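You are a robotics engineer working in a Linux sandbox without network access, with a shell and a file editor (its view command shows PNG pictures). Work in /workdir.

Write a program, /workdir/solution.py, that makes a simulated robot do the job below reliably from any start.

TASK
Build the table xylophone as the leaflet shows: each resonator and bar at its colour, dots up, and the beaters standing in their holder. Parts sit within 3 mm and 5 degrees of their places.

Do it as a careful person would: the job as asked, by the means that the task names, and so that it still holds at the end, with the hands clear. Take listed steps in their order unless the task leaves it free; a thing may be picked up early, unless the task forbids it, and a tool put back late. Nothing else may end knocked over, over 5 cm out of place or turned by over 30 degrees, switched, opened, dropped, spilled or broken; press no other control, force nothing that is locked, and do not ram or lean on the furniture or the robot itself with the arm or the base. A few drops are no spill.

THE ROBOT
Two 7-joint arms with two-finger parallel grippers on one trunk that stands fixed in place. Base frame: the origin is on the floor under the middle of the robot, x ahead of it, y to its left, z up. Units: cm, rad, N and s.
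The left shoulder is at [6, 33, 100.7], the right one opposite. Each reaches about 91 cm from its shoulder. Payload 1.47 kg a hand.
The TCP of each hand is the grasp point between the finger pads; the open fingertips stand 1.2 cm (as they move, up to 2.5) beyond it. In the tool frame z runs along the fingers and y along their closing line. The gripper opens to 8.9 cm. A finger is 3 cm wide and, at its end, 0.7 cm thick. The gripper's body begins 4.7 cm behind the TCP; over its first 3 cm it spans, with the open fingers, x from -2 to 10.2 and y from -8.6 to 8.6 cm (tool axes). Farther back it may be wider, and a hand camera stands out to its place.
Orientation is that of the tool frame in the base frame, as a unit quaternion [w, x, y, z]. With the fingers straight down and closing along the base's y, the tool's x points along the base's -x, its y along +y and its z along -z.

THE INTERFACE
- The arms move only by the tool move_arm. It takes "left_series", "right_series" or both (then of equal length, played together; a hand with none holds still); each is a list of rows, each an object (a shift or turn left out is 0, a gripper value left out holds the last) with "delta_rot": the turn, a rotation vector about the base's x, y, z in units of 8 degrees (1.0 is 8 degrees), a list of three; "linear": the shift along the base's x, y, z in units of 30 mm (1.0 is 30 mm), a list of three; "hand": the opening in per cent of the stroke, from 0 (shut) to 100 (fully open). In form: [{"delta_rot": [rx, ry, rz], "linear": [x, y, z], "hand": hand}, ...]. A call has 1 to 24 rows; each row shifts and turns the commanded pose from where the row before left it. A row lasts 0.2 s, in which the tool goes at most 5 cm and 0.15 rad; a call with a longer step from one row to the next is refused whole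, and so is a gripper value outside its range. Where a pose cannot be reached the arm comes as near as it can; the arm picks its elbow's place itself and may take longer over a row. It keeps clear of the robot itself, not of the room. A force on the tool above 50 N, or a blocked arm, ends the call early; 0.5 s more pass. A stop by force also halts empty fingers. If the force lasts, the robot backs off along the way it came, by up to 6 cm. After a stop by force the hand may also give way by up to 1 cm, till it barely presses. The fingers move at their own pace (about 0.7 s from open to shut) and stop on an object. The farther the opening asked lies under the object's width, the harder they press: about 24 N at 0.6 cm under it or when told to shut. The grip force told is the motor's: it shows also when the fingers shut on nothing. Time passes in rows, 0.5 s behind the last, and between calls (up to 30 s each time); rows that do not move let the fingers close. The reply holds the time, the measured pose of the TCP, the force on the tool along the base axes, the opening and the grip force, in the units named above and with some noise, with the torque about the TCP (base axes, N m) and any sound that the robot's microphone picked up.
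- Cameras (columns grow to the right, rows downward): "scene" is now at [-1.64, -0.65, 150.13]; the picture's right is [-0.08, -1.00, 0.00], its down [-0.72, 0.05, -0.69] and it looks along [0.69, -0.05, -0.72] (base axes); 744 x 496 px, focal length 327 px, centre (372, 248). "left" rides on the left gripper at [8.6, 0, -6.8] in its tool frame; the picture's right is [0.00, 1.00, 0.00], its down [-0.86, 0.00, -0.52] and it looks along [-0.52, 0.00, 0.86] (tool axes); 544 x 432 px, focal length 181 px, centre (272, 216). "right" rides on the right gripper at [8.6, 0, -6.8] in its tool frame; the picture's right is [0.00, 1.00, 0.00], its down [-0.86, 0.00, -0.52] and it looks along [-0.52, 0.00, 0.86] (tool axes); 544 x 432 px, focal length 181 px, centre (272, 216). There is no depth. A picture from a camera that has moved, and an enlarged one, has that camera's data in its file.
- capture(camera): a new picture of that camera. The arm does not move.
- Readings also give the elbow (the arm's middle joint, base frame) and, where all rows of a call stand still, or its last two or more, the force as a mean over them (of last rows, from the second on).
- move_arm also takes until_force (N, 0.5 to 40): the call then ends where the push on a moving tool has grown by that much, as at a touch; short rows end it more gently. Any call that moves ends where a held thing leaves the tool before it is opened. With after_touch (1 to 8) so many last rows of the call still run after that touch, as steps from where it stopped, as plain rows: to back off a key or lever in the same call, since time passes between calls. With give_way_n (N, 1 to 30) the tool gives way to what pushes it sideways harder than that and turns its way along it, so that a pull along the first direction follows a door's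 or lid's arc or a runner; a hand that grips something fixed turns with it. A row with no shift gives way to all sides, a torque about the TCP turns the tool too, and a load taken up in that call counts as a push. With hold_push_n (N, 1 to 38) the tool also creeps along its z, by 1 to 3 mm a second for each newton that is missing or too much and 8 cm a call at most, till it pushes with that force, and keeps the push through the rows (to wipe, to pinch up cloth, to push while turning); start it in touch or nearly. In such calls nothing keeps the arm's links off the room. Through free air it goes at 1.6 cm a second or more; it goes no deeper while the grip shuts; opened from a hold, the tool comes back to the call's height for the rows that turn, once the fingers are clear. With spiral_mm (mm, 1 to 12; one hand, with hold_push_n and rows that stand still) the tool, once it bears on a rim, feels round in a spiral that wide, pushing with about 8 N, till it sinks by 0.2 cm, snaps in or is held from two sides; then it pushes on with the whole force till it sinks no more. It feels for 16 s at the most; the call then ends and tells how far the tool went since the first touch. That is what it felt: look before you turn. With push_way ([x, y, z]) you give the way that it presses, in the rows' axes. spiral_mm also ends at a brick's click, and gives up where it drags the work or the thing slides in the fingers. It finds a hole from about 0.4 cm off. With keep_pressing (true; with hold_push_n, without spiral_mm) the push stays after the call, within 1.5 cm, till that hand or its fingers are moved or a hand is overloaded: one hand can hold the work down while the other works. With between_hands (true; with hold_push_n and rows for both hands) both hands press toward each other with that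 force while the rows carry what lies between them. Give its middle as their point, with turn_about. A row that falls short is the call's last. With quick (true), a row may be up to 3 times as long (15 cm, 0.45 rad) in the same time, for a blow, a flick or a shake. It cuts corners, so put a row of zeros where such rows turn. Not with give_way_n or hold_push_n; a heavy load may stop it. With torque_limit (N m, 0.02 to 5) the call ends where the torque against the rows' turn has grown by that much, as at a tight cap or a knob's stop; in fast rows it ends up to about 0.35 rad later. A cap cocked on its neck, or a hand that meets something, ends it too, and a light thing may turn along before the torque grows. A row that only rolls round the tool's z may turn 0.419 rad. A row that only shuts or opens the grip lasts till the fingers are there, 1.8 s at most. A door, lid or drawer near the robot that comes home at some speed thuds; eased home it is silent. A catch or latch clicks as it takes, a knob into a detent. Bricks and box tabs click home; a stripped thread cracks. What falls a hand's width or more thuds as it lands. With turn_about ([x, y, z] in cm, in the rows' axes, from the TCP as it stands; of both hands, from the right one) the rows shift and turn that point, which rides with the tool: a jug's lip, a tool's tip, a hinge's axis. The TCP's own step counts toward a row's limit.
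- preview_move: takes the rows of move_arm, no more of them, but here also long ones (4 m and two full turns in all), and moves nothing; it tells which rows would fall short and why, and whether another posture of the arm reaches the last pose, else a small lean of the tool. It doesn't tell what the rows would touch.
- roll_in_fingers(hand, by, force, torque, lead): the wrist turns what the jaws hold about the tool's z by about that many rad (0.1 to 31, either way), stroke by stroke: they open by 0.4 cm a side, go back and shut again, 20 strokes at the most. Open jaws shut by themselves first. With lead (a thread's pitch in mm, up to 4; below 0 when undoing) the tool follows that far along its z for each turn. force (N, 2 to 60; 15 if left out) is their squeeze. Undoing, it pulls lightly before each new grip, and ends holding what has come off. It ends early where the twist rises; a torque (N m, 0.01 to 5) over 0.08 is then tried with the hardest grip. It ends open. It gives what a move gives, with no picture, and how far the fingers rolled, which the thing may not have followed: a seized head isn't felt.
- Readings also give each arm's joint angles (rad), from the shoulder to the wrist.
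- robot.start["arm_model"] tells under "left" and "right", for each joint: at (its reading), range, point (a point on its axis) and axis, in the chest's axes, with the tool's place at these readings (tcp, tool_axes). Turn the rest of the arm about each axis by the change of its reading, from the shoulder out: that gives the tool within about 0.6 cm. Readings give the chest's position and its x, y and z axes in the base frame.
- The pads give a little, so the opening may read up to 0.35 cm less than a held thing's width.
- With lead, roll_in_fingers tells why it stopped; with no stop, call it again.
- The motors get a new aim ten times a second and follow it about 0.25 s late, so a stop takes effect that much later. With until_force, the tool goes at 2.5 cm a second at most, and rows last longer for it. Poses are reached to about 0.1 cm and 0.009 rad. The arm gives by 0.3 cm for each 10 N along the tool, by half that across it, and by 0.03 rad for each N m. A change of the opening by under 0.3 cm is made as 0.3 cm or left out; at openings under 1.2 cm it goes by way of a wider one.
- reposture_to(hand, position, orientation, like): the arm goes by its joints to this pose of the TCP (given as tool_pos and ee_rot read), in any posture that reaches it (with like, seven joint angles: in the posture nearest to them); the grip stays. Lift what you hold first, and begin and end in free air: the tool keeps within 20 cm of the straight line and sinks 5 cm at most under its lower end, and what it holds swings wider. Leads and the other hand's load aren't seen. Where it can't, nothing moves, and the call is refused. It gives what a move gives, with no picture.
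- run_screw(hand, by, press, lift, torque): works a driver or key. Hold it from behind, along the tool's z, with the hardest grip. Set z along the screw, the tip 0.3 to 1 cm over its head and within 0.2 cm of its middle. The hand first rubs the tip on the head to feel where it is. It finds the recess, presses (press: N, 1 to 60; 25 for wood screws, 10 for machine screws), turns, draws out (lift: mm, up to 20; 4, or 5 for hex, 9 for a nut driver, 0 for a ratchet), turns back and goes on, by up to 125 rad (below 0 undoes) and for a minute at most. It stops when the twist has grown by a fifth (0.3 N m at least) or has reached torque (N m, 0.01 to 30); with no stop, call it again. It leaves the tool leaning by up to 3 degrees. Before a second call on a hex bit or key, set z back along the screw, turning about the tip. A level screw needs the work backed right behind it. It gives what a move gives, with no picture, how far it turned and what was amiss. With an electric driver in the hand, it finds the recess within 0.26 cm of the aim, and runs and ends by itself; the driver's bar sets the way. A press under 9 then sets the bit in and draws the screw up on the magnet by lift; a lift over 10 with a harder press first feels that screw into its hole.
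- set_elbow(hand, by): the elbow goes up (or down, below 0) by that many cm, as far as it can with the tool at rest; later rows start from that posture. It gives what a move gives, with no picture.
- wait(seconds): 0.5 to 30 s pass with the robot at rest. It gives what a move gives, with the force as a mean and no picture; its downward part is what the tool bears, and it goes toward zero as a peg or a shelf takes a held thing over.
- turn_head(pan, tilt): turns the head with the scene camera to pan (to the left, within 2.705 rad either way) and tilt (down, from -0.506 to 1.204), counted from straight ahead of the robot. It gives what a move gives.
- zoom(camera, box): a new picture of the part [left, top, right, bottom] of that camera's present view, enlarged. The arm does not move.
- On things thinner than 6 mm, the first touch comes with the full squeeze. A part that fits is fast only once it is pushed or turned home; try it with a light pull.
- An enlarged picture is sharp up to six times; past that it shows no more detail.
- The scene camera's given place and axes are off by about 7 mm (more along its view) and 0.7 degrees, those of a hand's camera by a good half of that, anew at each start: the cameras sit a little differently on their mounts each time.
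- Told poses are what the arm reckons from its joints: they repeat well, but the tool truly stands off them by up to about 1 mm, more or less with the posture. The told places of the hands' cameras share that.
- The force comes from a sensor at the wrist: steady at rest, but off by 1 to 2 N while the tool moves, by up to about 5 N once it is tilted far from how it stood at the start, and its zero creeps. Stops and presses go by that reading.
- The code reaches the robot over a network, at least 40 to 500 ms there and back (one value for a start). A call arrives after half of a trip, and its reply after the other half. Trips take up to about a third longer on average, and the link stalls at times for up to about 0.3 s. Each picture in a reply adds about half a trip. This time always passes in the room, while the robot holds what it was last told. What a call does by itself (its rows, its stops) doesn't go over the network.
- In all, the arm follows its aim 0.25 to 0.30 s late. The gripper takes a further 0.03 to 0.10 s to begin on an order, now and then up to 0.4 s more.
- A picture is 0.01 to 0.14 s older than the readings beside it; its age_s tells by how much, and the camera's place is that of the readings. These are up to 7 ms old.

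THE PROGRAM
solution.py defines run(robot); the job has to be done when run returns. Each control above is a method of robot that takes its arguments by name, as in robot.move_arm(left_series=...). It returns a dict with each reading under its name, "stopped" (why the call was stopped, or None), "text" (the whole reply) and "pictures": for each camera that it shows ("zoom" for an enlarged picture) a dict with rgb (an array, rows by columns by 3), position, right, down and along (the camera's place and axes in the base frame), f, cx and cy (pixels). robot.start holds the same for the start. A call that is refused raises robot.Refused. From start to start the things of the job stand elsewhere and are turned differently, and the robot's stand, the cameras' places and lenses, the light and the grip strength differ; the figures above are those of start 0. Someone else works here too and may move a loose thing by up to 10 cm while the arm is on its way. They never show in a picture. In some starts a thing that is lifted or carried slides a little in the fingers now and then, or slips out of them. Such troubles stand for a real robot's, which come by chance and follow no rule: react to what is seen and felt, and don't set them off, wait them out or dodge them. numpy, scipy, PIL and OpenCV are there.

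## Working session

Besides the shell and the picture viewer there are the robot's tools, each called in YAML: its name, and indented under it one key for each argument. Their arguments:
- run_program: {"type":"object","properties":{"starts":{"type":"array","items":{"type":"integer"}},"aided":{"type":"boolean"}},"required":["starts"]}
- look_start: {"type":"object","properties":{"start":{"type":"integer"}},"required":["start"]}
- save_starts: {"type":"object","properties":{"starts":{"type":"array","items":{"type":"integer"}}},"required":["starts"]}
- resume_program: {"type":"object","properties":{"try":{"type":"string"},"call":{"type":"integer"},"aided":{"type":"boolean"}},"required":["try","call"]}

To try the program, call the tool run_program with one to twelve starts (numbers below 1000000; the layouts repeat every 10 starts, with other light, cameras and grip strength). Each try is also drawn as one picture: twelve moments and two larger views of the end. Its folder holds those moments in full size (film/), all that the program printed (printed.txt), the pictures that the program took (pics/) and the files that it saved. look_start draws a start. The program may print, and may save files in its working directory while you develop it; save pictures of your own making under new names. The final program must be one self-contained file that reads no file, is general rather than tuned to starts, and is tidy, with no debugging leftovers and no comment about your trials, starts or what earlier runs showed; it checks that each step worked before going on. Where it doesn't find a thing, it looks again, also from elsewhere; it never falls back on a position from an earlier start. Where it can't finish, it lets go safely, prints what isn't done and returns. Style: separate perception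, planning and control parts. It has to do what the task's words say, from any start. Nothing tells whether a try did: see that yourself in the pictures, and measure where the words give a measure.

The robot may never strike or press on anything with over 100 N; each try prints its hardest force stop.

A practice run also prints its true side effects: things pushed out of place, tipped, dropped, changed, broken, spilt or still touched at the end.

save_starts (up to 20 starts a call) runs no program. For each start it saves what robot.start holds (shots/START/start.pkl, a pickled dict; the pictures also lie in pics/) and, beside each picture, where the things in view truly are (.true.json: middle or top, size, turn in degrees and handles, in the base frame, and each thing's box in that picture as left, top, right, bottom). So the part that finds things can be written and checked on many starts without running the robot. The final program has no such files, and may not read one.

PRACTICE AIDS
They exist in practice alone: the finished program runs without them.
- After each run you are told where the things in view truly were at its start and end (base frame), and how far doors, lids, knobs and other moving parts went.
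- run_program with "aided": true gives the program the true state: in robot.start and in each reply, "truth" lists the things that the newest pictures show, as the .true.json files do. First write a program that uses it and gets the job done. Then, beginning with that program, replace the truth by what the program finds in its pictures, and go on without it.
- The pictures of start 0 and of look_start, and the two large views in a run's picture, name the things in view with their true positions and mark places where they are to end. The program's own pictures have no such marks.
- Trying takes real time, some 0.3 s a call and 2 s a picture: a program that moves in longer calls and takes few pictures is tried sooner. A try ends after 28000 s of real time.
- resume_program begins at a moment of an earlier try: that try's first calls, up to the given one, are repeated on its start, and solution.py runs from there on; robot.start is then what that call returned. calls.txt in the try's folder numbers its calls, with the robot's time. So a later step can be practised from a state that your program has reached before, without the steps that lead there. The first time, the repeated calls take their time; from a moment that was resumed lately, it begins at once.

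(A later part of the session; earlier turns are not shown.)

```bash
cd /workdir/dev; ls; wc -l src/*; cat mk.py; cat wrap.py; cat ed.py
```

```text
b1.py
b2.py
b3.py
b4.py
b5.py
b6.py
b7.py
ba.pkl
base9.txt
built.py
c1.py
cal.pkl
data.py
e1.py
e2.py
e3.py
e4.py
e5.py
e6.py
e7.py
ed.py
k2.py
k3.py
kin.py
lay.pkl
lib.py
m.png
m1.png
m2.png
meas.py
mk.py
mont.py
new9.txt
o1
o1.txt
o2
o2.txt
rp.py
rv.py
sm.py
src
src_v1
src_v2
src_v3
sv.py
t1.py
t10.py
t11.py
t12.py
t13.py
t14.py
t15.py
t16.py
t17.py
t18.py
t19.py
t2.py
t20.py
t21.py
t22.py
t23.py
t24.py
t25.py
t26.py
t27.py
t28.py
t29.py
t3.py
t30.py
t31.py
t32.py
t32_a.pkl
t32_b.pkl
t33.py
t34.py
t35.py
t36.py
t37.py
t38.py
t39.py
t4.py
t5.py
t6.py
t7.py
t8.py
t9.py
viz.py
wrap.py
xlib.py
  150 src/p1_geometry.py
  423 src/p2_things.py
  376 src/p3_perception.py
  424 src/p4_planning.py
  153 src/p5_control.py
  384 src/p6_job.py
 1910 total
"""mk.py [final | RUN CALL]"""
import glob,sys,pickle,base64
src=''.join(open(f).read() for f in sorted(glob.glob('/workdir/dev/src/p*.py')))
if sys.argv[1:]!=['final']:
    res='RESUME=None\n'
    if sys.argv[1:]:
        L=pickle.load(open(glob.glob(f'/workdir/runs/{sys.argv[1]}*')[0]+'/log.pkl','rb')); s=L['states'][int(sys.argv[2])]; s['model']=L['model']
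        res=f"import base64,pickle\nRESUME=pickle.loads(base64.b64decode({base64.b64encode(pickle.dumps(s))!r}))\n"
    src+='\n'+res+open('/workdir/dev/wrap.py').read()
open('/workdir/solution.py','w').write(src); compile(src,'s','exec')


# ---------------- development wrapper ----------------
import builtins, pickle, time, traceback, os, sys
np.set_printoptions(precision=2, suppress=True, linewidth=200)
_LOG = open("out.txt", "w"); _S = dict(calls=0, b=None, looks=[], t0=time.process_time())
def log(*a): builtins.print(*a, file=_LOG, flush=True)
def print(*a): builtins.print(*a); log("##", _S['calls'], *a)
def desc(T): return f"{T[:3,3]} az{heading(T[:3,2]):.1f} p{np.degrees(np.arccos(-T[2,2])):.1f} r{np.degrees(np.arcsin(T[2,1])):.1f}"
def snapshot():
    b = _S['b']; w = b.world
    nm = lambda h: None if h is None else 'frame' if h is w.frame else h.hand
    return dict(h=w.table_height, things=[(t.local, nm(t.holder)) for t in [w.frame] + w.parts], seated={w.parts.index(p): s for p, s in w.seated.items()},
                mounts=dict(b.cameras.mounts), tints=dict(b.cameras.tints), area=b.area, parked={h: a.parked for h, a in b.arms.items()},
                read={k: v for k, v in b.link.readings.items() if k not in ('pictures', 'text', 'truth')}, call=_S['calls'])
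_call = Link.call
def call(self, control, **k):
    _S['calls'] += 1
    try: r = _call(self, control, **k)
    except Setback as e: _S['calls'] -= 1; log('   REFUSED', e); raise
    if control not in ('capture', 'zoom', 'turn_head'):
        h = k.get('hand') or ('left' if 'left_series' in k else 'right'); a = _S['b'].arms[h]
        log(f"{_S['calls']:4d} t{r['time_s']:.0f} {control[:4]} {h[0]} n{len(k.get(h+'_series',[]))} {desc(a.pose)} w{a.width} F{r[h+'_contact_force']}", 'G' if 'until_force' in k else '', (r['stopped'] or '')[:150], ' '.join(l for l in r['text'].split('\n') if 'sound' in l.lower())[:150])
    return r
Link.call = call
_view = Cameras._view
def view_(self, camera, picture):
    v = _view(self, camera, picture); s = snapshot(); s['cam'] = camera; s['pic'] = {k: x for k, x in picture.items() if k != 'rgb'}; _S['looks'].append(s)
    log(f"{_S['calls']:4d} look {camera}"); return v
Cameras._view = view_
_track = track
def track(world, thing, views, pose, doubt, reach, axes=np.eye(3)):
    f = _track(world, thing, views, pose, doubt, reach, axes); fn = sys._getframe(1).f_code.co_name
    if fn in ('follow_held','follow_frame') and reach >= 0.6 or fn not in ('follow_frame', 'follow_held', 'seated_pose', 'follow_loose'): return f
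    if fn in ('follow_frame', 'follow_held', 'seated_pose') or fn == 'follow_loose' and (thing is _S.get('part') or f.support < 0.6):
        log(f"       {fn} {thing.name} {step_between(pose, thing.like(f.pose, pose) if thing is not world.frame else f.pose)} s{f.support:.2f} n{f.count}")
    return f
_fh = follow_held
def follow_held(world, part, view, gripped):
    p = _fh(world, part, view, gripped)
    if p is None or gap_between(p, gripped)[0] > 0.2 or gap_between(p, gripped)[1] > 2: log("       SLID", None if p is None else step_between(np.eye(4), inv(gripped) @ p))
    return p
_co = Builder.carry_out
def co(self, plan):
    _S['part'] = plan.part
    log(f"== {_S['calls']} cpu{time.process_time()-_S['t0']:.0f} {plan.part.name} {plan.hand} c{plan.cost:.1f}/{plan.grasp.cost:.1f} {'STAGE' if plan.spot is not None else ''} pick {desc(plan.carry[0])} o{plan.opening} place {desc(plan.carry[-1])}")
    _S.setdefault('states', {})[_S['calls']] = snapshot()
    return _co(self, plan)
Builder.carry_out = co
_init = Builder.__init__
def init(self, robot):
    if RESUME: robot.start.setdefault('arm_model', RESUME['model']); [robot.start.setdefault(k, v) for k, v in RESUME['read'].items()]
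    _init(self, robot); _S['b'] = self
    if RESUME:
        s = RESUME; w = self.world; _S['calls'] = s['call']
        def bearings():
            w.table_height = s['h']
            for t, (l, h) in zip([w.frame] + w.parts, s['things']): t.local = l; t.holder = None if h is None else w.frame if h == 'frame' else self.arms[h]
            w.seated.update({w.parts[i]: x for i, x in s['seated'].items()}); self.cameras.mounts = s['mounts']; self.cameras.tints = s['tints']; self.area = s['area']
            for h, a in self.arms.items(): a.parked = s['parked'][h]
        self.get_ready = bearings
Builder.__init__ = init
_run = run
def run(robot):
    try: _run(robot)
    except Exception: print(traceback.format_exc())
    log('cpu', round(time.process_time() - _S['t0']), 'calls', _S['calls'])
    pickle.dump(dict(looks=_S['looks'], states=_S.get('states'), end=snapshot(), model=robot.start['arm_model']), open('log.pkl', 'wb'))
def sub(f,a,b):
    import glob
    f=glob.glob(f'/workdir/dev/src/{f}*')[0]
    s=open(f).read(); assert s.count(a)==1,(f,a,s.count(a)); open(f,'w').write(s.replace(a,b))
```

```bash
cd /workdir/dev; cat src/p1_geometry* src/p2_things*
```

```text
"""Builds the table xylophone: resonators, pin rails, bars, then the beaters.

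Units are cm, degrees (rad for joints) and N. A pose is a 4x4 matrix.
Parts of this file: geometry, models of the things, perception, planning, control, the job.
"""
from collections import namedtuple
from contextlib import suppress
from functools import lru_cache
from itertools import product

import cv2
import numpy as np
from scipy.optimize import least_squares
from scipy.spatial.transform import Rotation

# ======================================================================================
# Geometry
# ======================================================================================

X, Y, Z = np.eye(3)
inv = np.linalg.inv
norm = np.linalg.norm


def shift(x=0.0, y=0.0, z=0.0):
    pose = np.eye(4)
    pose[:3, 3] = x, y, z
    return pose


def turn(axis, degrees=1.0):
    """The turn about an axis through the origin; the axis' length multiplies the angle."""
    pose = np.eye(4)
    pose[:3, :3] = cv2.Rodrigues(np.radians(degrees) * np.asarray(axis, float))[0]
    return pose


def unit(vectors):
    return vectors / np.maximum(norm(vectors, axis=-1, keepdims=True), 1e-9)


def heading(vector):
    return np.degrees(np.arctan2(vector[1], vector[0]))


def raised(pose, by):
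    return shift(z=by) @ pose


def levelled(pose):
    return shift(*pose[:3, 3]) @ turn(Z, heading(pose[:3, 0]))


def moved(pose, points):
    return points @ pose[:3, :3].T + pose[:3, 3]


def nudged(pose, step):
    """The pose shifted by step[:3] and turned on the spot by the rotation vector step[3:]."""
    result = turn(step[3:]) @ pose
    result[:3, 3] = pose[:3, 3] + step[:3]
    return result


def step_between(start, end):
    """The step that nudges start into end."""
    rotation = Rotation.from_matrix(end[:3, :3] @ start[:3, :3].T)
    return np.r_[end[:3, 3] - start[:3, 3], rotation.as_rotvec(degrees=True)]


def gap_between(start, end):
    """Distance and angle between two poses."""
    step = step_between(start, end)
    return norm(step[:3]), norm(step[3:])


def poses_along(waypoints, length, angle):
    """Poses from the first waypoint to the last, at most a length and an angle apart."""
    poses = [waypoints[0]]
    for start, end in zip(waypoints, waypoints[1:]):
        step = step_between(start, end)
        count = int(np.ceil(max(norm(step[:3]) / length, norm(step[3:]) / angle, 1e-3)))
        poses += [nudged(start, step * (i + 1) / count) for i in range(count)]
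    return poses


Solid = namedtuple("Solid", "pose half round")


def box(xs, ys, zs):
    limits = np.array([xs, ys, zs], float)
    return Solid(shift(*limits.mean(axis=1)), np.ptp(limits, axis=1) / 2, False)


def cylinder(radius, zs, x=0.0, y=0.0):
    return box((x - radius, x + radius), (y - radius, y + radius), zs)._replace(round=True)


def posed(pose, solids, grow=0.0):
    return [Solid(pose @ solid.pose, solid.half + grow, solid.round) for solid in solids]


def skin(solid, spacing):
    """Points all over the surface of a solid."""
    counts = np.ceil(2 * solid.half / spacing).astype(int) + 1
    grid = np.array(list(product(*[np.linspace(-1, 1, count) for count in counts])))
    grid = grid[np.abs(grid).max(axis=1) == 1]
    if solid.round:
        grid[:, :2] = unit(grid[:, :2]) * np.abs(grid[:, :2]).max(axis=1, keepdims=True)
    return moved(solid.pose, grid * solid.half)


class Solids:
    """Boxes and cylinders that answer for many points at once."""

    def __init__(self, solids):
        poses = np.array([solid.pose for solid in solids])
        self.centres, self.axes = poses[:, :3, 3], poses[:, :3, :3]
        self.halves = np.array([solid.half for solid in solids])
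        self.round = np.array([solid.round for solid in solids])

    def _beyond(self, points, which):
        local = np.abs((points[None] - self.centres[which, None]) @ self.axes[which])
        is_round = self.round[which]
        local[is_round, :, 0] = np.hypot(local[is_round, :, 0], local[is_round, :, 1])
        local[is_round, :, 1] = -1e3
        beyond = local - self.halves[which, None]
        return norm(np.maximum(beyond, 0), axis=2) + np.minimum(beyond.max(axis=2), 0)

    def distance(self, points, limit):
        """Distance of each point from the nearest solid, at most limit; negative inside."""
        middle = (points.min(axis=0) + points.max(axis=0)) / 2
        radius = norm(points - middle, axis=1).max()
        near = np.flatnonzero(self._beyond(middle[None], slice(None))[:, 0] < radius + limit)
        return self._beyond(points, near).min(axis=0, initial=limit)

    def hide(self, eye, points):
        """Which points a solid hides from the eye."""
        origin = (eye - self.centres[:, None]) @ self.axes
        ray = (points - eye) @ self.axes + 1e-9
        half = self.halves[:, None]
        middle, width = -origin / ray, np.abs(half / ray)
        square = (ray[..., :2] ** 2).sum(axis=2)
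        nearest = -(origin[..., :2] * ray[..., :2]).sum(axis=2) / square
        chord = nearest ** 2 - ((origin[..., :2] ** 2).sum(axis=2) - half[..., 0] ** 2) / square
        middle[self.round, :, :2] = nearest[self.round, :, None]
        width[self.round, :, :2] = (np.sign(chord) * np.sqrt(np.abs(chord)))[self.round, :, None]
        enter, leave = (middle - width).max(axis=2), (middle + width).min(axis=2)
        return ((enter < leave) & (enter < 1) & (leave > 0)).any(axis=0)


# ======================================================================================
# Models of the things
# ======================================================================================

COLOURS = ("red", "orange", "yellow", "green", "teal", "blue", "purple", "pink")

# Hue and its tolerance, then the ranges of saturation and of brightness (the table's is 1).
PAINTS = {
    "red": (3, 9, 0.62, 1.0, 0.2, 9.0),
    "orange": (24, 5.5, 0.72, 1.0, 0.3, 9.0),
    "yellow": (49, 8, 0.66, 1.0, 0.3, 9.0),
    "green": (122, 22, 0.35, 1.0, 0.2, 9.0),
    "teal": (180, 16, 0.4, 1.0, 0.2, 9.0),
    "blue": (219, 14, 0.42, 1.0, 0.2, 9.0),
    "purple": (267, 18, 0.35, 1.0, 0.14, 9.0),
    "pink": (343, 20, 0.2, 0.54, 0.28, 9.0),
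    "wood": (38, 7, 0.28, 0.62, 0.55, 9.0),
    "rosewood": (22, 8, 0.3, 0.65, 0.2, 1.1),
    "felt": (0, 9, 0.45, 0.8, 0.25, 1.3),
    "grey": (0, 180, 0.0, 0.18, 0.35, 9.0),
    "dark": (0, 180, 0.0, 1.0, 0.0, 0.35),
}
PAINT_NAMES = list(PAINTS)

# A point of an outline; inward leads from it to the middle of the painted patch.
EDGE = np.dtype([("point", float, 3), ("along", float, 3), ("inward", float, 3), ("paint", int)])
# Points that show a paint (or, unless present, anything else) where their normals face the eye.
Patch = namedtuple("Patch", "points normals paint present")


def edges(points, along, inward, paint):
    result = np.empty(len(points), EDGE)
    result["point"], result["along"], result["inward"] = points, along, inward
    result["paint"] = PAINT_NAMES.index(paint)
    return result


def moved_edges(pose, outline):
    result = outline.copy()
    result["point"] = moved(pose, outline["point"])
    for field in ("along", "inward"):
        result[field] = outline[field] @ pose[:3, :3].T
    return result


def spokes(count):
    angles = (np.arange(count) + 0.5) * 2 * np.pi / count
    return np.c_[np.cos(angles), np.sin(angles), np.zeros(count)]


def lattice(xs, ys, zs):
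    return np.array(list(product(*map(np.atleast_1d, (xs, ys, zs)))), float)


def line_edges(start, end, inward, paint, spacing=0.5):
    count = max(int(norm(end - start) / spacing), 3)
    shares = np.linspace(0, 1, count + 2)[1:-1, None]
    return edges(start + shares * (end - start), unit(end - start), inward, paint)


def ring_edges(eye, centre, radius, paint, count=16, outside=False):
    """A circle on a face that looks up, with the paint inside or outside it; none at a grazing view."""
    out = spokes(count if unit(eye - centre)[2] > 0.3 else 0)
    return edges(centre + radius * out, np.cross(Z, out), (radius if outside else -radius) * out, paint)


def silhouette(eye, solid, paint, spacing=0.5):
    """The outline of a solid as the eye sees it."""
    eye, half, found = moved(inv(solid.pose), eye), solid.half, []
    if solid.round:
        radius, out = half[0], spokes(int(12 * half[0] / spacing))
        for side in (-1, 1):
            rim = out[(out @ eye > radius) != (side * eye[2] > half[2])]
            points = radius * rim + side * half[2] * Z
            found.append(edges(points, np.cross(Z, rim), -points, paint))
            if norm(eye[:2]) > 1.05 * radius:
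                angle = np.arctan2(eye[1], eye[0]) + side * np.arccos(radius / norm(eye[:2]))
                flank = radius * np.array([np.cos(angle), np.sin(angle), 0])
                found.append(line_edges(flank - half * Z, flank + half * Z, -flank, paint, spacing))
    else:
        for axis, first, second in product(range(3), (-1, 1), (-1, 1)):
            signs = np.roll([0, first, second], axis)
            if (signs * eye > half).sum() == 1:
                reach = half * (signs == 0)
                found.append(line_edges(signs * half - reach, signs * half + reach, -signs * half, paint, spacing))
    return moved_edges(solid.pose, np.concatenate(found or [np.empty(0, EDGE)]))


def ball_edges(eye, radius, paint):
    towards, sine = unit(eye), radius / norm(eye)
    across = unit(np.cross(towards, np.eye(3)[np.abs(towards).argmin()]))
    out = spokes(32) @ np.array([across, np.cross(towards, across), towards])
    points = radius * (sine * towards + np.sqrt(1 - sine ** 2) * out)
    return edges(points, np.cross(towards, out), -points, paint)


def yawed(rest, yaws):
    return [turn(Z, yaw) @ rest for yaw in yaws]


class Thing:
    """A rigid thing whose pose is kept relative to its holder: None, the frame or an arm.

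    Each kind gives its solids, its outline, the patches that tell it from other things, key
    points with their paints (the last for when it isn't upright), and its rests: how it can
    lie on a table at height zero, the usual way first. A part also gives:
    lays           the rests, turned in various ways, in which it may be put down on its way
    halfway        those in which it is put down first when it is overturned
    twists         the turns about its z that leave it as it was
    mating_points  where it first meets its seat
    entry          how far above its seat it begins to engage
    hold           how far it must have engaged to be let go
    drop           from how high above its seat it may be let go
    held_doubt     how far off it may be in the fingers, and seated_doubt in its seat
    seated_gap     how far from its seat it may be seen and still count as seated
    """

    seated_doubt, seated_gap, hold = (0.3, 0.3, 0.05, 0.2, 0.2, 2.0), 0.28, 0.8

    def __init__(self, name, kind=None):
        self.name, self.kind, self.holder, self.local = name, kind or name, None, None

    @property
    def pose(self):
        return self.local if self.holder is None else self.holder.pose @ self.local

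    def put(self, pose, holder=None):
        self.holder = holder
        self.local = pose if holder is None else inv(holder.pose) @ pose

    def forget(self):
        self.holder = self.local = None

    def overturned(self):
        """Whether it takes two quarter turns, with a new grip between them, to right it."""
        return self.pose[2, 2] < -0.5

    def named_pose(self, pose):
        """Of the poses that can't be told apart in a picture, the one to take it for."""
        return pose

    def like(self, pose, model):
        """Of all the poses that look the same as pose, the one nearest to the model."""
        relative = inv(pose) @ model
        angle = np.degrees(np.arctan2(relative[1, 0] - relative[0, 1], relative[0, 0] + relative[1, 1]))
        period = 360 / len(self.twists)
        return pose @ turn(Z, angle if period < 90 else period * round(angle / period))


class Frame(Thing):
    """Origin: top of the deck, amid the row of holes; x points away, y towards the red end."""

    HEIGHT, SPACING, DOT_X = 9.44, 4.2, 2.5
    POSTS = ((5.66, 17.39), (3.84, -17.39))
    HOLDER_HOLE, HOLDER_DEPTH = np.array([3.6, -21.1, -3.0]), 5.0

    def __init__(self):
        super().__init__("frame")
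        self.deck = box((-7.38, 7.38), (-19.0, 19.0), (-0.62, 0))
        self.solids = [self.deck, box((-7.3, 7.3), (-18.6, 18.6), (-8.3, -0.62)),
                       box((-7.8, 7.8), (-23.0, 19.4), (-self.HEIGHT, -8.3)),
                       box((-6.0, 6.0), (-22.6, -19.6), (-8.3, self.HOLDER_HOLE[2]))]
        self.solids += [cylinder(0.3, (0, 1.28), side * x, y) for x, y in self.POSTS for side in (-1, 1)]
        self.patches = [Patch(lattice((-self.DOT_X, self.DOT_X), self.slot(k), 0), Z, colour, True)
                        for k, colour in enumerate(COLOURS)]
        self.patches.append(Patch(lattice((-6.8, 6.8), np.linspace(-18, 18, 7), 0), Z, "wood", True))
        self.keys = [(np.array([self.DOT_X, self.slot(4), 0]), COLOURS[4])]
        self.rests, self.twists = [shift(z=self.HEIGHT)], (0,)
        self.leaflet_space = posed(shift(12.5) @ turn(Y, 12), [box((0, 25), (-30, 30), (0, 32))])

    @classmethod
    def slot(cls, index):
        return (3.5 - index) * cls.SPACING

    def outline(self, eye):
        found = [silhouette(eye, self.deck, "wood", 1.0)]
        for side in (-1, 1):
            found.append(ring_edges(eye, self.HOLDER_HOLE * (side, 1, 1), 0.5, "dark", 40))
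            found += [ring_edges(eye, np.array([side * self.DOT_X, self.slot(k), 0]), 0.5, colour)
                      for k, colour in enumerate(COLOURS)]
        return np.concatenate(found)


class Resonator(Thing):
    """Origin: middle of the collar's top; z points up."""

    LENGTHS = (8.2, 7.3, 6.5, 6.1, 5.4, 4.8, 4.3, 4.0)
    RADIUS, TUBE, MOUTH, COLLAR = 1.74, 1.4, 1.26, 1.4
    held_doubt = (0.3, 0.1, 0.06, 0.3, 0.5, 0.3)

    def __init__(self, index):
        super().__init__(f"{COLOURS[index]} resonator")
        self.index, self.colour, self.length = index, COLOURS[index], self.LENGTHS[index]
        self.solids = [cylinder(self.RADIUS, (-self.COLLAR, -0.06)), cylinder(self.TUBE, (-self.length, -self.COLLAR))]
        out = spokes(16)
        self.patches = [Patch(1.5 * out, Z, self.colour, True), Patch(0.8 * out, Z, self.colour, False),
                        Patch(self.RADIUS * out - 0.3 * Z, out, self.colour, True),
                        Patch(self.RADIUS * out - 1.1 * Z, out, self.colour, True),
                        Patch(2.4 * out + 0.8 * Z, None, self.colour, False),
                        Patch(self.TUBE * out - (self.length - 0.5) * Z, out, "grey", True),
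                        Patch(0.8 * out - self.length * Z, -Z, "grey", True)]
        self.keys = [(np.array([1.6, 0, -0.3]), self.colour)]
        slope = np.degrees(np.arctan2(self.RADIUS - self.TUBE, self.length - self.COLLAR))
        self.rests = [shift(z=self.length), shift(z=self.RADIUS + 0.08) @ turn(Y, slope - 90), turn(X, 180)]
        self.lays = self.rests[:1] + yawed(self.rests[1], range(-80, 81, 40))
        self.halfway = yawed(self.rests[1], range(0, 360, 30))
        self.twists, self.entry = range(0, 360, 10), self.length - self.COLLAR
        self.drop = min(self.entry - 0.8, 2.6)

    def mating_points(self):
        return np.array([-self.length * Z])

    def outline(self, eye):
        return np.concatenate([silhouette(eye, self.solids[0], self.colour, 0.3),
                               silhouette(eye, self.solids[1], "grey"),
                               ring_edges(eye, np.zeros(3), self.MOUTH, self.colour, 32, outside=True)])


class Rail(Thing):
    """Origin: middle of the underside; y runs along it."""

    HALF_LENGTH, HALF_WIDTH, WOOD, FELT, TOP = 18.4, 0.8, 1.7, 1.85, 4.08
    HOLE_Y, PIN_SPACING, PIN = 17.415, 4.206, 0.2
    held_doubt = (0.3, 0.1, 0.2, 0.2, 1.0, 1.0)

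    def __init__(self, number):
        super().__init__(f"pin rail {number + 1}", "pin rail")
        self.solids = [box((-self.HALF_WIDTH, self.HALF_WIDTH), (-self.HALF_LENGTH, self.HALF_LENGTH), (0, self.WOOD)),
                       box((-0.74, 0.74), (-16.6, 16.6), (self.WOOD, self.FELT))]
        self.solids += [cylinder(self.PIN, (self.FELT, self.TOP), y=(k - 3.5) * self.PIN_SPACING) for k in range(8)]
        ys = np.arange(-3, 4) * self.PIN_SPACING
        self.patches = [Patch(lattice(0, np.r_[ys, -16, 16], self.FELT), Z, "felt", True),
                        Patch(lattice((-0.55, 0.55), (-17.9, -17.1, 17.1, 17.9), self.WOOD), Z, "wood", True),
                        Patch(lattice(0, (-19.2, 19.2), self.WOOD), Z, "felt", False)]
        self.patches += [Patch(lattice(side * self.HALF_WIDTH, ys * 1.4, 0.8), side * X, "wood", True) for side in (-1, 1)]
        self.patches.append(Patch(lattice(0, ys * 1.3, 0), -Z, "wood", True))
        self.keys = [(self.FELT * Z, "felt"), (self.WOOD / 2 * Z, "wood")]
        self.rests = [np.eye(4), shift(z=self.HALF_WIDTH) @ turn(Y, -90)]
        self.lays, self.halfway = yawed(self.rests[0], (-15, 0, 15)), []
        self.twists, self.entry, self.drop = (0, 180), 1.3, 0.15

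    def mating_points(self):
        return lattice(0, (-self.HOLE_Y, self.HOLE_Y), 0)

    def outline(self, eye):
        wood = silhouette(eye, self.solids[0], "wood")
        beside_felt = (wood["point"][:, 2] > self.WOOD - 0.01) & (np.abs(wood["point"][:, 1]) < 16.7)
        found = [wood[~beside_felt], silhouette(eye, self.solids[1], "felt")]
        found += [silhouette(eye, pin, "grey", 0.4) for pin in self.solids[2:]]
        found += [ring_edges(eye, np.array([0, y, self.WOOD]), 0.37, "wood", outside=True)
                  for y in (-self.HOLE_Y, self.HOLE_Y)]
        return np.concatenate(found)


class Bar(Thing):
    """Origin: middle of the dot; x runs along it, away from the player."""

    HALF_WIDTH, THICKNESS, DOT = 1.6, 1.4, 1.17
    held_doubt = (0.3, 0.1, 0.2, 0.3, 1.5, 0.3)

    def __init__(self, index):
        super().__init__(f"{COLOURS[index]} bar")
        self.index, self.colour = index, COLOURS[index]
        half = self.half_length = 10.0 - 0.4 * index
        self.hole_x = 0.552 * half
        self.solids = [box((-half, half), (-self.HALF_WIDTH, self.HALF_WIDTH), (-self.THICKNESS, 0))]
        ends = box((half - 2, half + 1), (-self.HALF_WIDTH - 1, self.HALF_WIDTH + 1), (-self.THICKNESS - 1, -0.2))
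        self.keep_out = [ends] + posed(turn(Z, 180), [ends])
        xs = np.array([-half + 0.5, -0.72 * half, -2.2, 2.2, 0.72 * half, half - 0.5])
        self.patches = [Patch(0.92 * spokes(12), Z, self.colour, True),
                        Patch(lattice(xs, (-1.1, 1.1), 0), Z, "rosewood", True),
                        Patch(0.92 * spokes(12) - self.THICKNESS * Z, -Z, "rosewood", True),
                        Patch(lattice(xs, (-1.1, 1.1), -self.THICKNESS), -Z, "rosewood", True)]
        self.patches += [Patch(lattice(xs, side * self.HALF_WIDTH, -0.7), side * Y, "rosewood", True) for side in (-1, 1)]
        self.keys = [(0.92 * Y, self.colour), (-self.THICKNESS / 2 * Z, "rosewood")]
        self.rests = [shift(z=self.THICKNESS), turn(X, 180), shift(z=self.HALF_WIDTH) @ turn(X, 90), shift(z=half) @ turn(Y, 90)]
        self.lays, self.halfway = yawed(self.rests[0], range(-45, 46, 15)), yawed(self.rests[3], range(0, 360, 30))
        self.twists, self.entry, self.drop = (0,), Rail.TOP - Rail.FELT, 0.45

    def overturned(self):
        return self.pose[2, 2] < 0.5 and abs(self.pose[2, 0]) < 0.7

    def named_pose(self, pose):
        """Its x is taken to point away, so that the letter reads right; on end, to point down."""
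        return pose @ turn(Z, 180) if pose[0, 0] - 2 * round(pose[2, 0]) < 0 else pose

    def mating_points(self):
        return lattice((-self.hole_x, self.hole_x), 0, -self.THICKNESS)

    def outline(self, eye):
        found = [silhouette(eye, self.solids[0], "rosewood", 0.3), ring_edges(eye, np.zeros(3), self.DOT, self.colour, 40)]
        for face, side in product((np.eye(4), shift(z=-self.THICKNESS) @ turn(X, 180)), (-1, 1)):
            found.append(moved_edges(face, ring_edges(moved(face, eye), side * self.hole_x * X, 0.33, "dark")))
        return np.concatenate(found)


class Beater(Thing):
    """Origin: middle of the ball; the stick runs down -z."""

    BALL, STICK, LENGTH = 1.1, 0.4, 19.05
    held_doubt = (0.1, 0.1, 0.12, 0.4, 1.0, 0.1)
    seated_doubt, seated_gap, hold = (0.5, 0.5, 0.5, 2.0, 2.0, 1.0), 1.3, 2.5

    def __init__(self, number):
        super().__init__(f"beater {number + 1}", "beater")
        self.solids = [cylinder(self.STICK, (-self.LENGTH, -self.BALL)), cylinder(0.9, (-0.9, 0.9))]
        self.patches = [Patch(0.5 * np.r_[np.eye(3), -np.eye(3)], None, "blue", True),
                        Patch(lattice(0, 0, np.linspace(-18.3, -2.5, 16)), None, "wood", True),
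                        Patch(lattice(0, (-1.1, 1.1), np.linspace(-18.3, -2.5, 8)), None, "wood", False)]
        self.keys = [(np.zeros(3), "blue")]
        slope = np.degrees(np.arcsin((self.BALL - self.STICK) / self.LENGTH))
        self.rests = [shift(z=self.BALL) @ turn(Y, slope - 90)]
        self.lays = self.halfway = yawed(self.rests[0], range(-80, 81, 20))
        self.twists, self.entry, self.drop = np.arange(0, 360, 7.5), Frame.HOLDER_DEPTH, 1.5

    def mating_points(self):
        return np.array([-self.LENGTH * Z])

    def outline(self, eye):
        return np.concatenate([silhouette(eye, self.solids[0], "wood", 0.3), ball_edges(eye, self.BALL, "blue")])


def finger_tip(width):
    """How far the fingertips stand beyond the TCP at an opening."""
    return np.sqrt(5.5 ** 2 - (width / 2 - 0.9) ** 2) - 3.0


def link(start, end, depth, thickness):
    """A bar of the finger linkage between two points (y, z) of the tool frame."""
    start, end = np.r_[0, start], np.r_[0, end]
    pose = shift(*(start + end) / 2) @ turn(X, np.degrees(np.arctan2(*(end - start)[:0:-1])))
    return Solid(pose, np.array([depth, norm(end - start) + thickness, thickness]) / 2, False)


@lru_cache(maxsize=None)
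def gripper(width):
    """The solids of the fingers and of the rest of the hand at an opening, in the tool frame."""
    tip, half = finger_tip(width), width / 2
    elbow = (half + 4.2 - 0.9 * (width / 8.9) ** 4, tip - 7.5)
    finger = [box((-1.5, 1.5), (half, half + 0.7), (tip - 5.0, tip)),
              box((-1.0, 1.0), (half + 0.7, half + 1.2), (tip - 4.0, tip - 0.9))]
    linkage = [link((half + 0.9, tip - 4.6), elbow, 2.8, 1.3), link(elbow, (4.5, -10.5), 2.0, 1.2),
               link((half + 0.9, tip - 4.8), (1.6, -7.5), 2.8, 1.2)]
    body = [box((-3.0, 3.0), (-5.1, 5.1), (-8.0, -4.7)), box((-3.75, 3.75), (-5.1, 5.1), (-15.0, -8.0)),
            box((-5.6, -3.2), (-2.0, 2.0), (-12.0, -8.4)), cylinder(4.5, (-26.0, -15.0)),
            box((3.7, 10.8), (-1.4, 1.4), (-12.0, -7.0))]
    mirror = turn(Z, 180)
    return finger + posed(mirror, finger), linkage + posed(mirror, linkage) + body


def finger_outline(width):
    """The edges of the finger pads that the hand's own camera sees, in the tool frame."""
    tip, inner, outer = finger_tip(width) - 0.11, width / 2 + 0.03, width / 2 + 0.79
    lines = [((-1.48, inner, tip - 3.0), (-1.48, inner, tip - 0.2), (1, 1, 0)),
             ((-1.3, inner, tip), (1.3, inner, tip), (0, 1, -1)),
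             ((1.48, inner + 0.1, tip), (1.48, outer - 0.15, tip), (-1, 0, -1)),
             ((1.48, outer, tip - 0.1), (1.48, outer, tip - 0.8), (-1, -1, 0))]
    return np.concatenate([line_edges(*np.array(line) * (1, side, 1), "dark", 0.15)
                           for line in lines for side in (-1, 1)])


class World:
    """All that is known about the table: its height and where each thing is."""

    def __init__(self):
        self.table_height, self.frame = None, Frame()
        self.resonators, self.bars = [Resonator(k) for k in range(8)], [Bar(k) for k in range(8)]
        self.rails, self.beaters = [Rail(0), Rail(1)], [Beater(0), Beater(1)]
        self.parts = self.resonators + self.rails + self.bars + self.beaters
        self.seated = {}

    def loose(self):
        return [part for part in self.parts if part.local is not None and part.holder is None]

    def stand_frame(self, pose):
        self.frame.put(levelled(pose))
        self.table_height = pose[2, 3] - Frame.HEIGHT

    def note_seated(self, part, pose):
        self.seated[part] = self.side_for(part)
        part.put(pose, self.frame)

    def lost(self):
        return [part for part in self.parts if part.local is None]

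    def solids(self, but=(), grow=0.0):
        things = [thing for thing in [self.frame] + self.parts if thing.local is not None and thing not in but]
        return [solid for thing in things for solid in posed(thing.pose, thing.solids, grow)]

    def obstacles(self, but=(), ahead=False):
        """What the hands keep clear of; or, looking ahead, what they will once all bars are on.

        Seated bars count as centred on their pins, since they give way that far.
        """
        table = box((45, 115), (-150, 150), (self.table_height - 4, self.table_height))
        bars = [bar for bar in self.bars if ahead or bar in self.seated]
        solids = self.solids([*but, *bars]) + posed(self.frame.pose, self.frame.leaflet_space) + [table]
        return Solids(solids + [solid for bar in bars for solid in posed(self.seat(bar), bar.solids + bar.keep_out)])

    def side_for(self, part):
        """The seat that a rail or beater takes: 1 for the far one, which comes first, else -1."""
        if part in self.seated:
            return self.seated[part]
        return -1 if any(type(other) is type(part) and side > 0 for other, side in self.seated.items()) else 1

    def seat(self, part):
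        """The pose in which a part belongs on the frame."""
        frame, side = self.frame, self.side_for(part)
        if isinstance(part, Resonator):
            local = shift(0, frame.slot(part.index), part.COLLAR)
        elif isinstance(part, Rail):
            (x_red, y_red), (x_pink, y_pink) = frame.POSTS
            local = shift(side * (x_red + x_pink) / 2) @ turn(Z, -side * np.degrees(np.arctan2(x_red - x_pink, y_red - y_pink)))
        elif isinstance(part, Bar):
            pin = np.array([0, (3.5 - part.index) * Rail.PIN_SPACING, Rail.FELT])
            pins = [moved(rail.local, pin * (1, np.sign(rail.local[1, 1]), 1)) for rail in self.rails]
            near, far = sorted(pins, key=lambda point: point[0])
            local = shift(*(near + far)[:2] / 2, Rail.FELT + part.THICKNESS) @ turn(Z, heading(far - near))
        else:
            local = shift(*frame.HOLDER_HOLE * (side, 1, 1) + (part.LENGTH - frame.HOLDER_DEPTH) * Z)
        return frame.pose @ local
```

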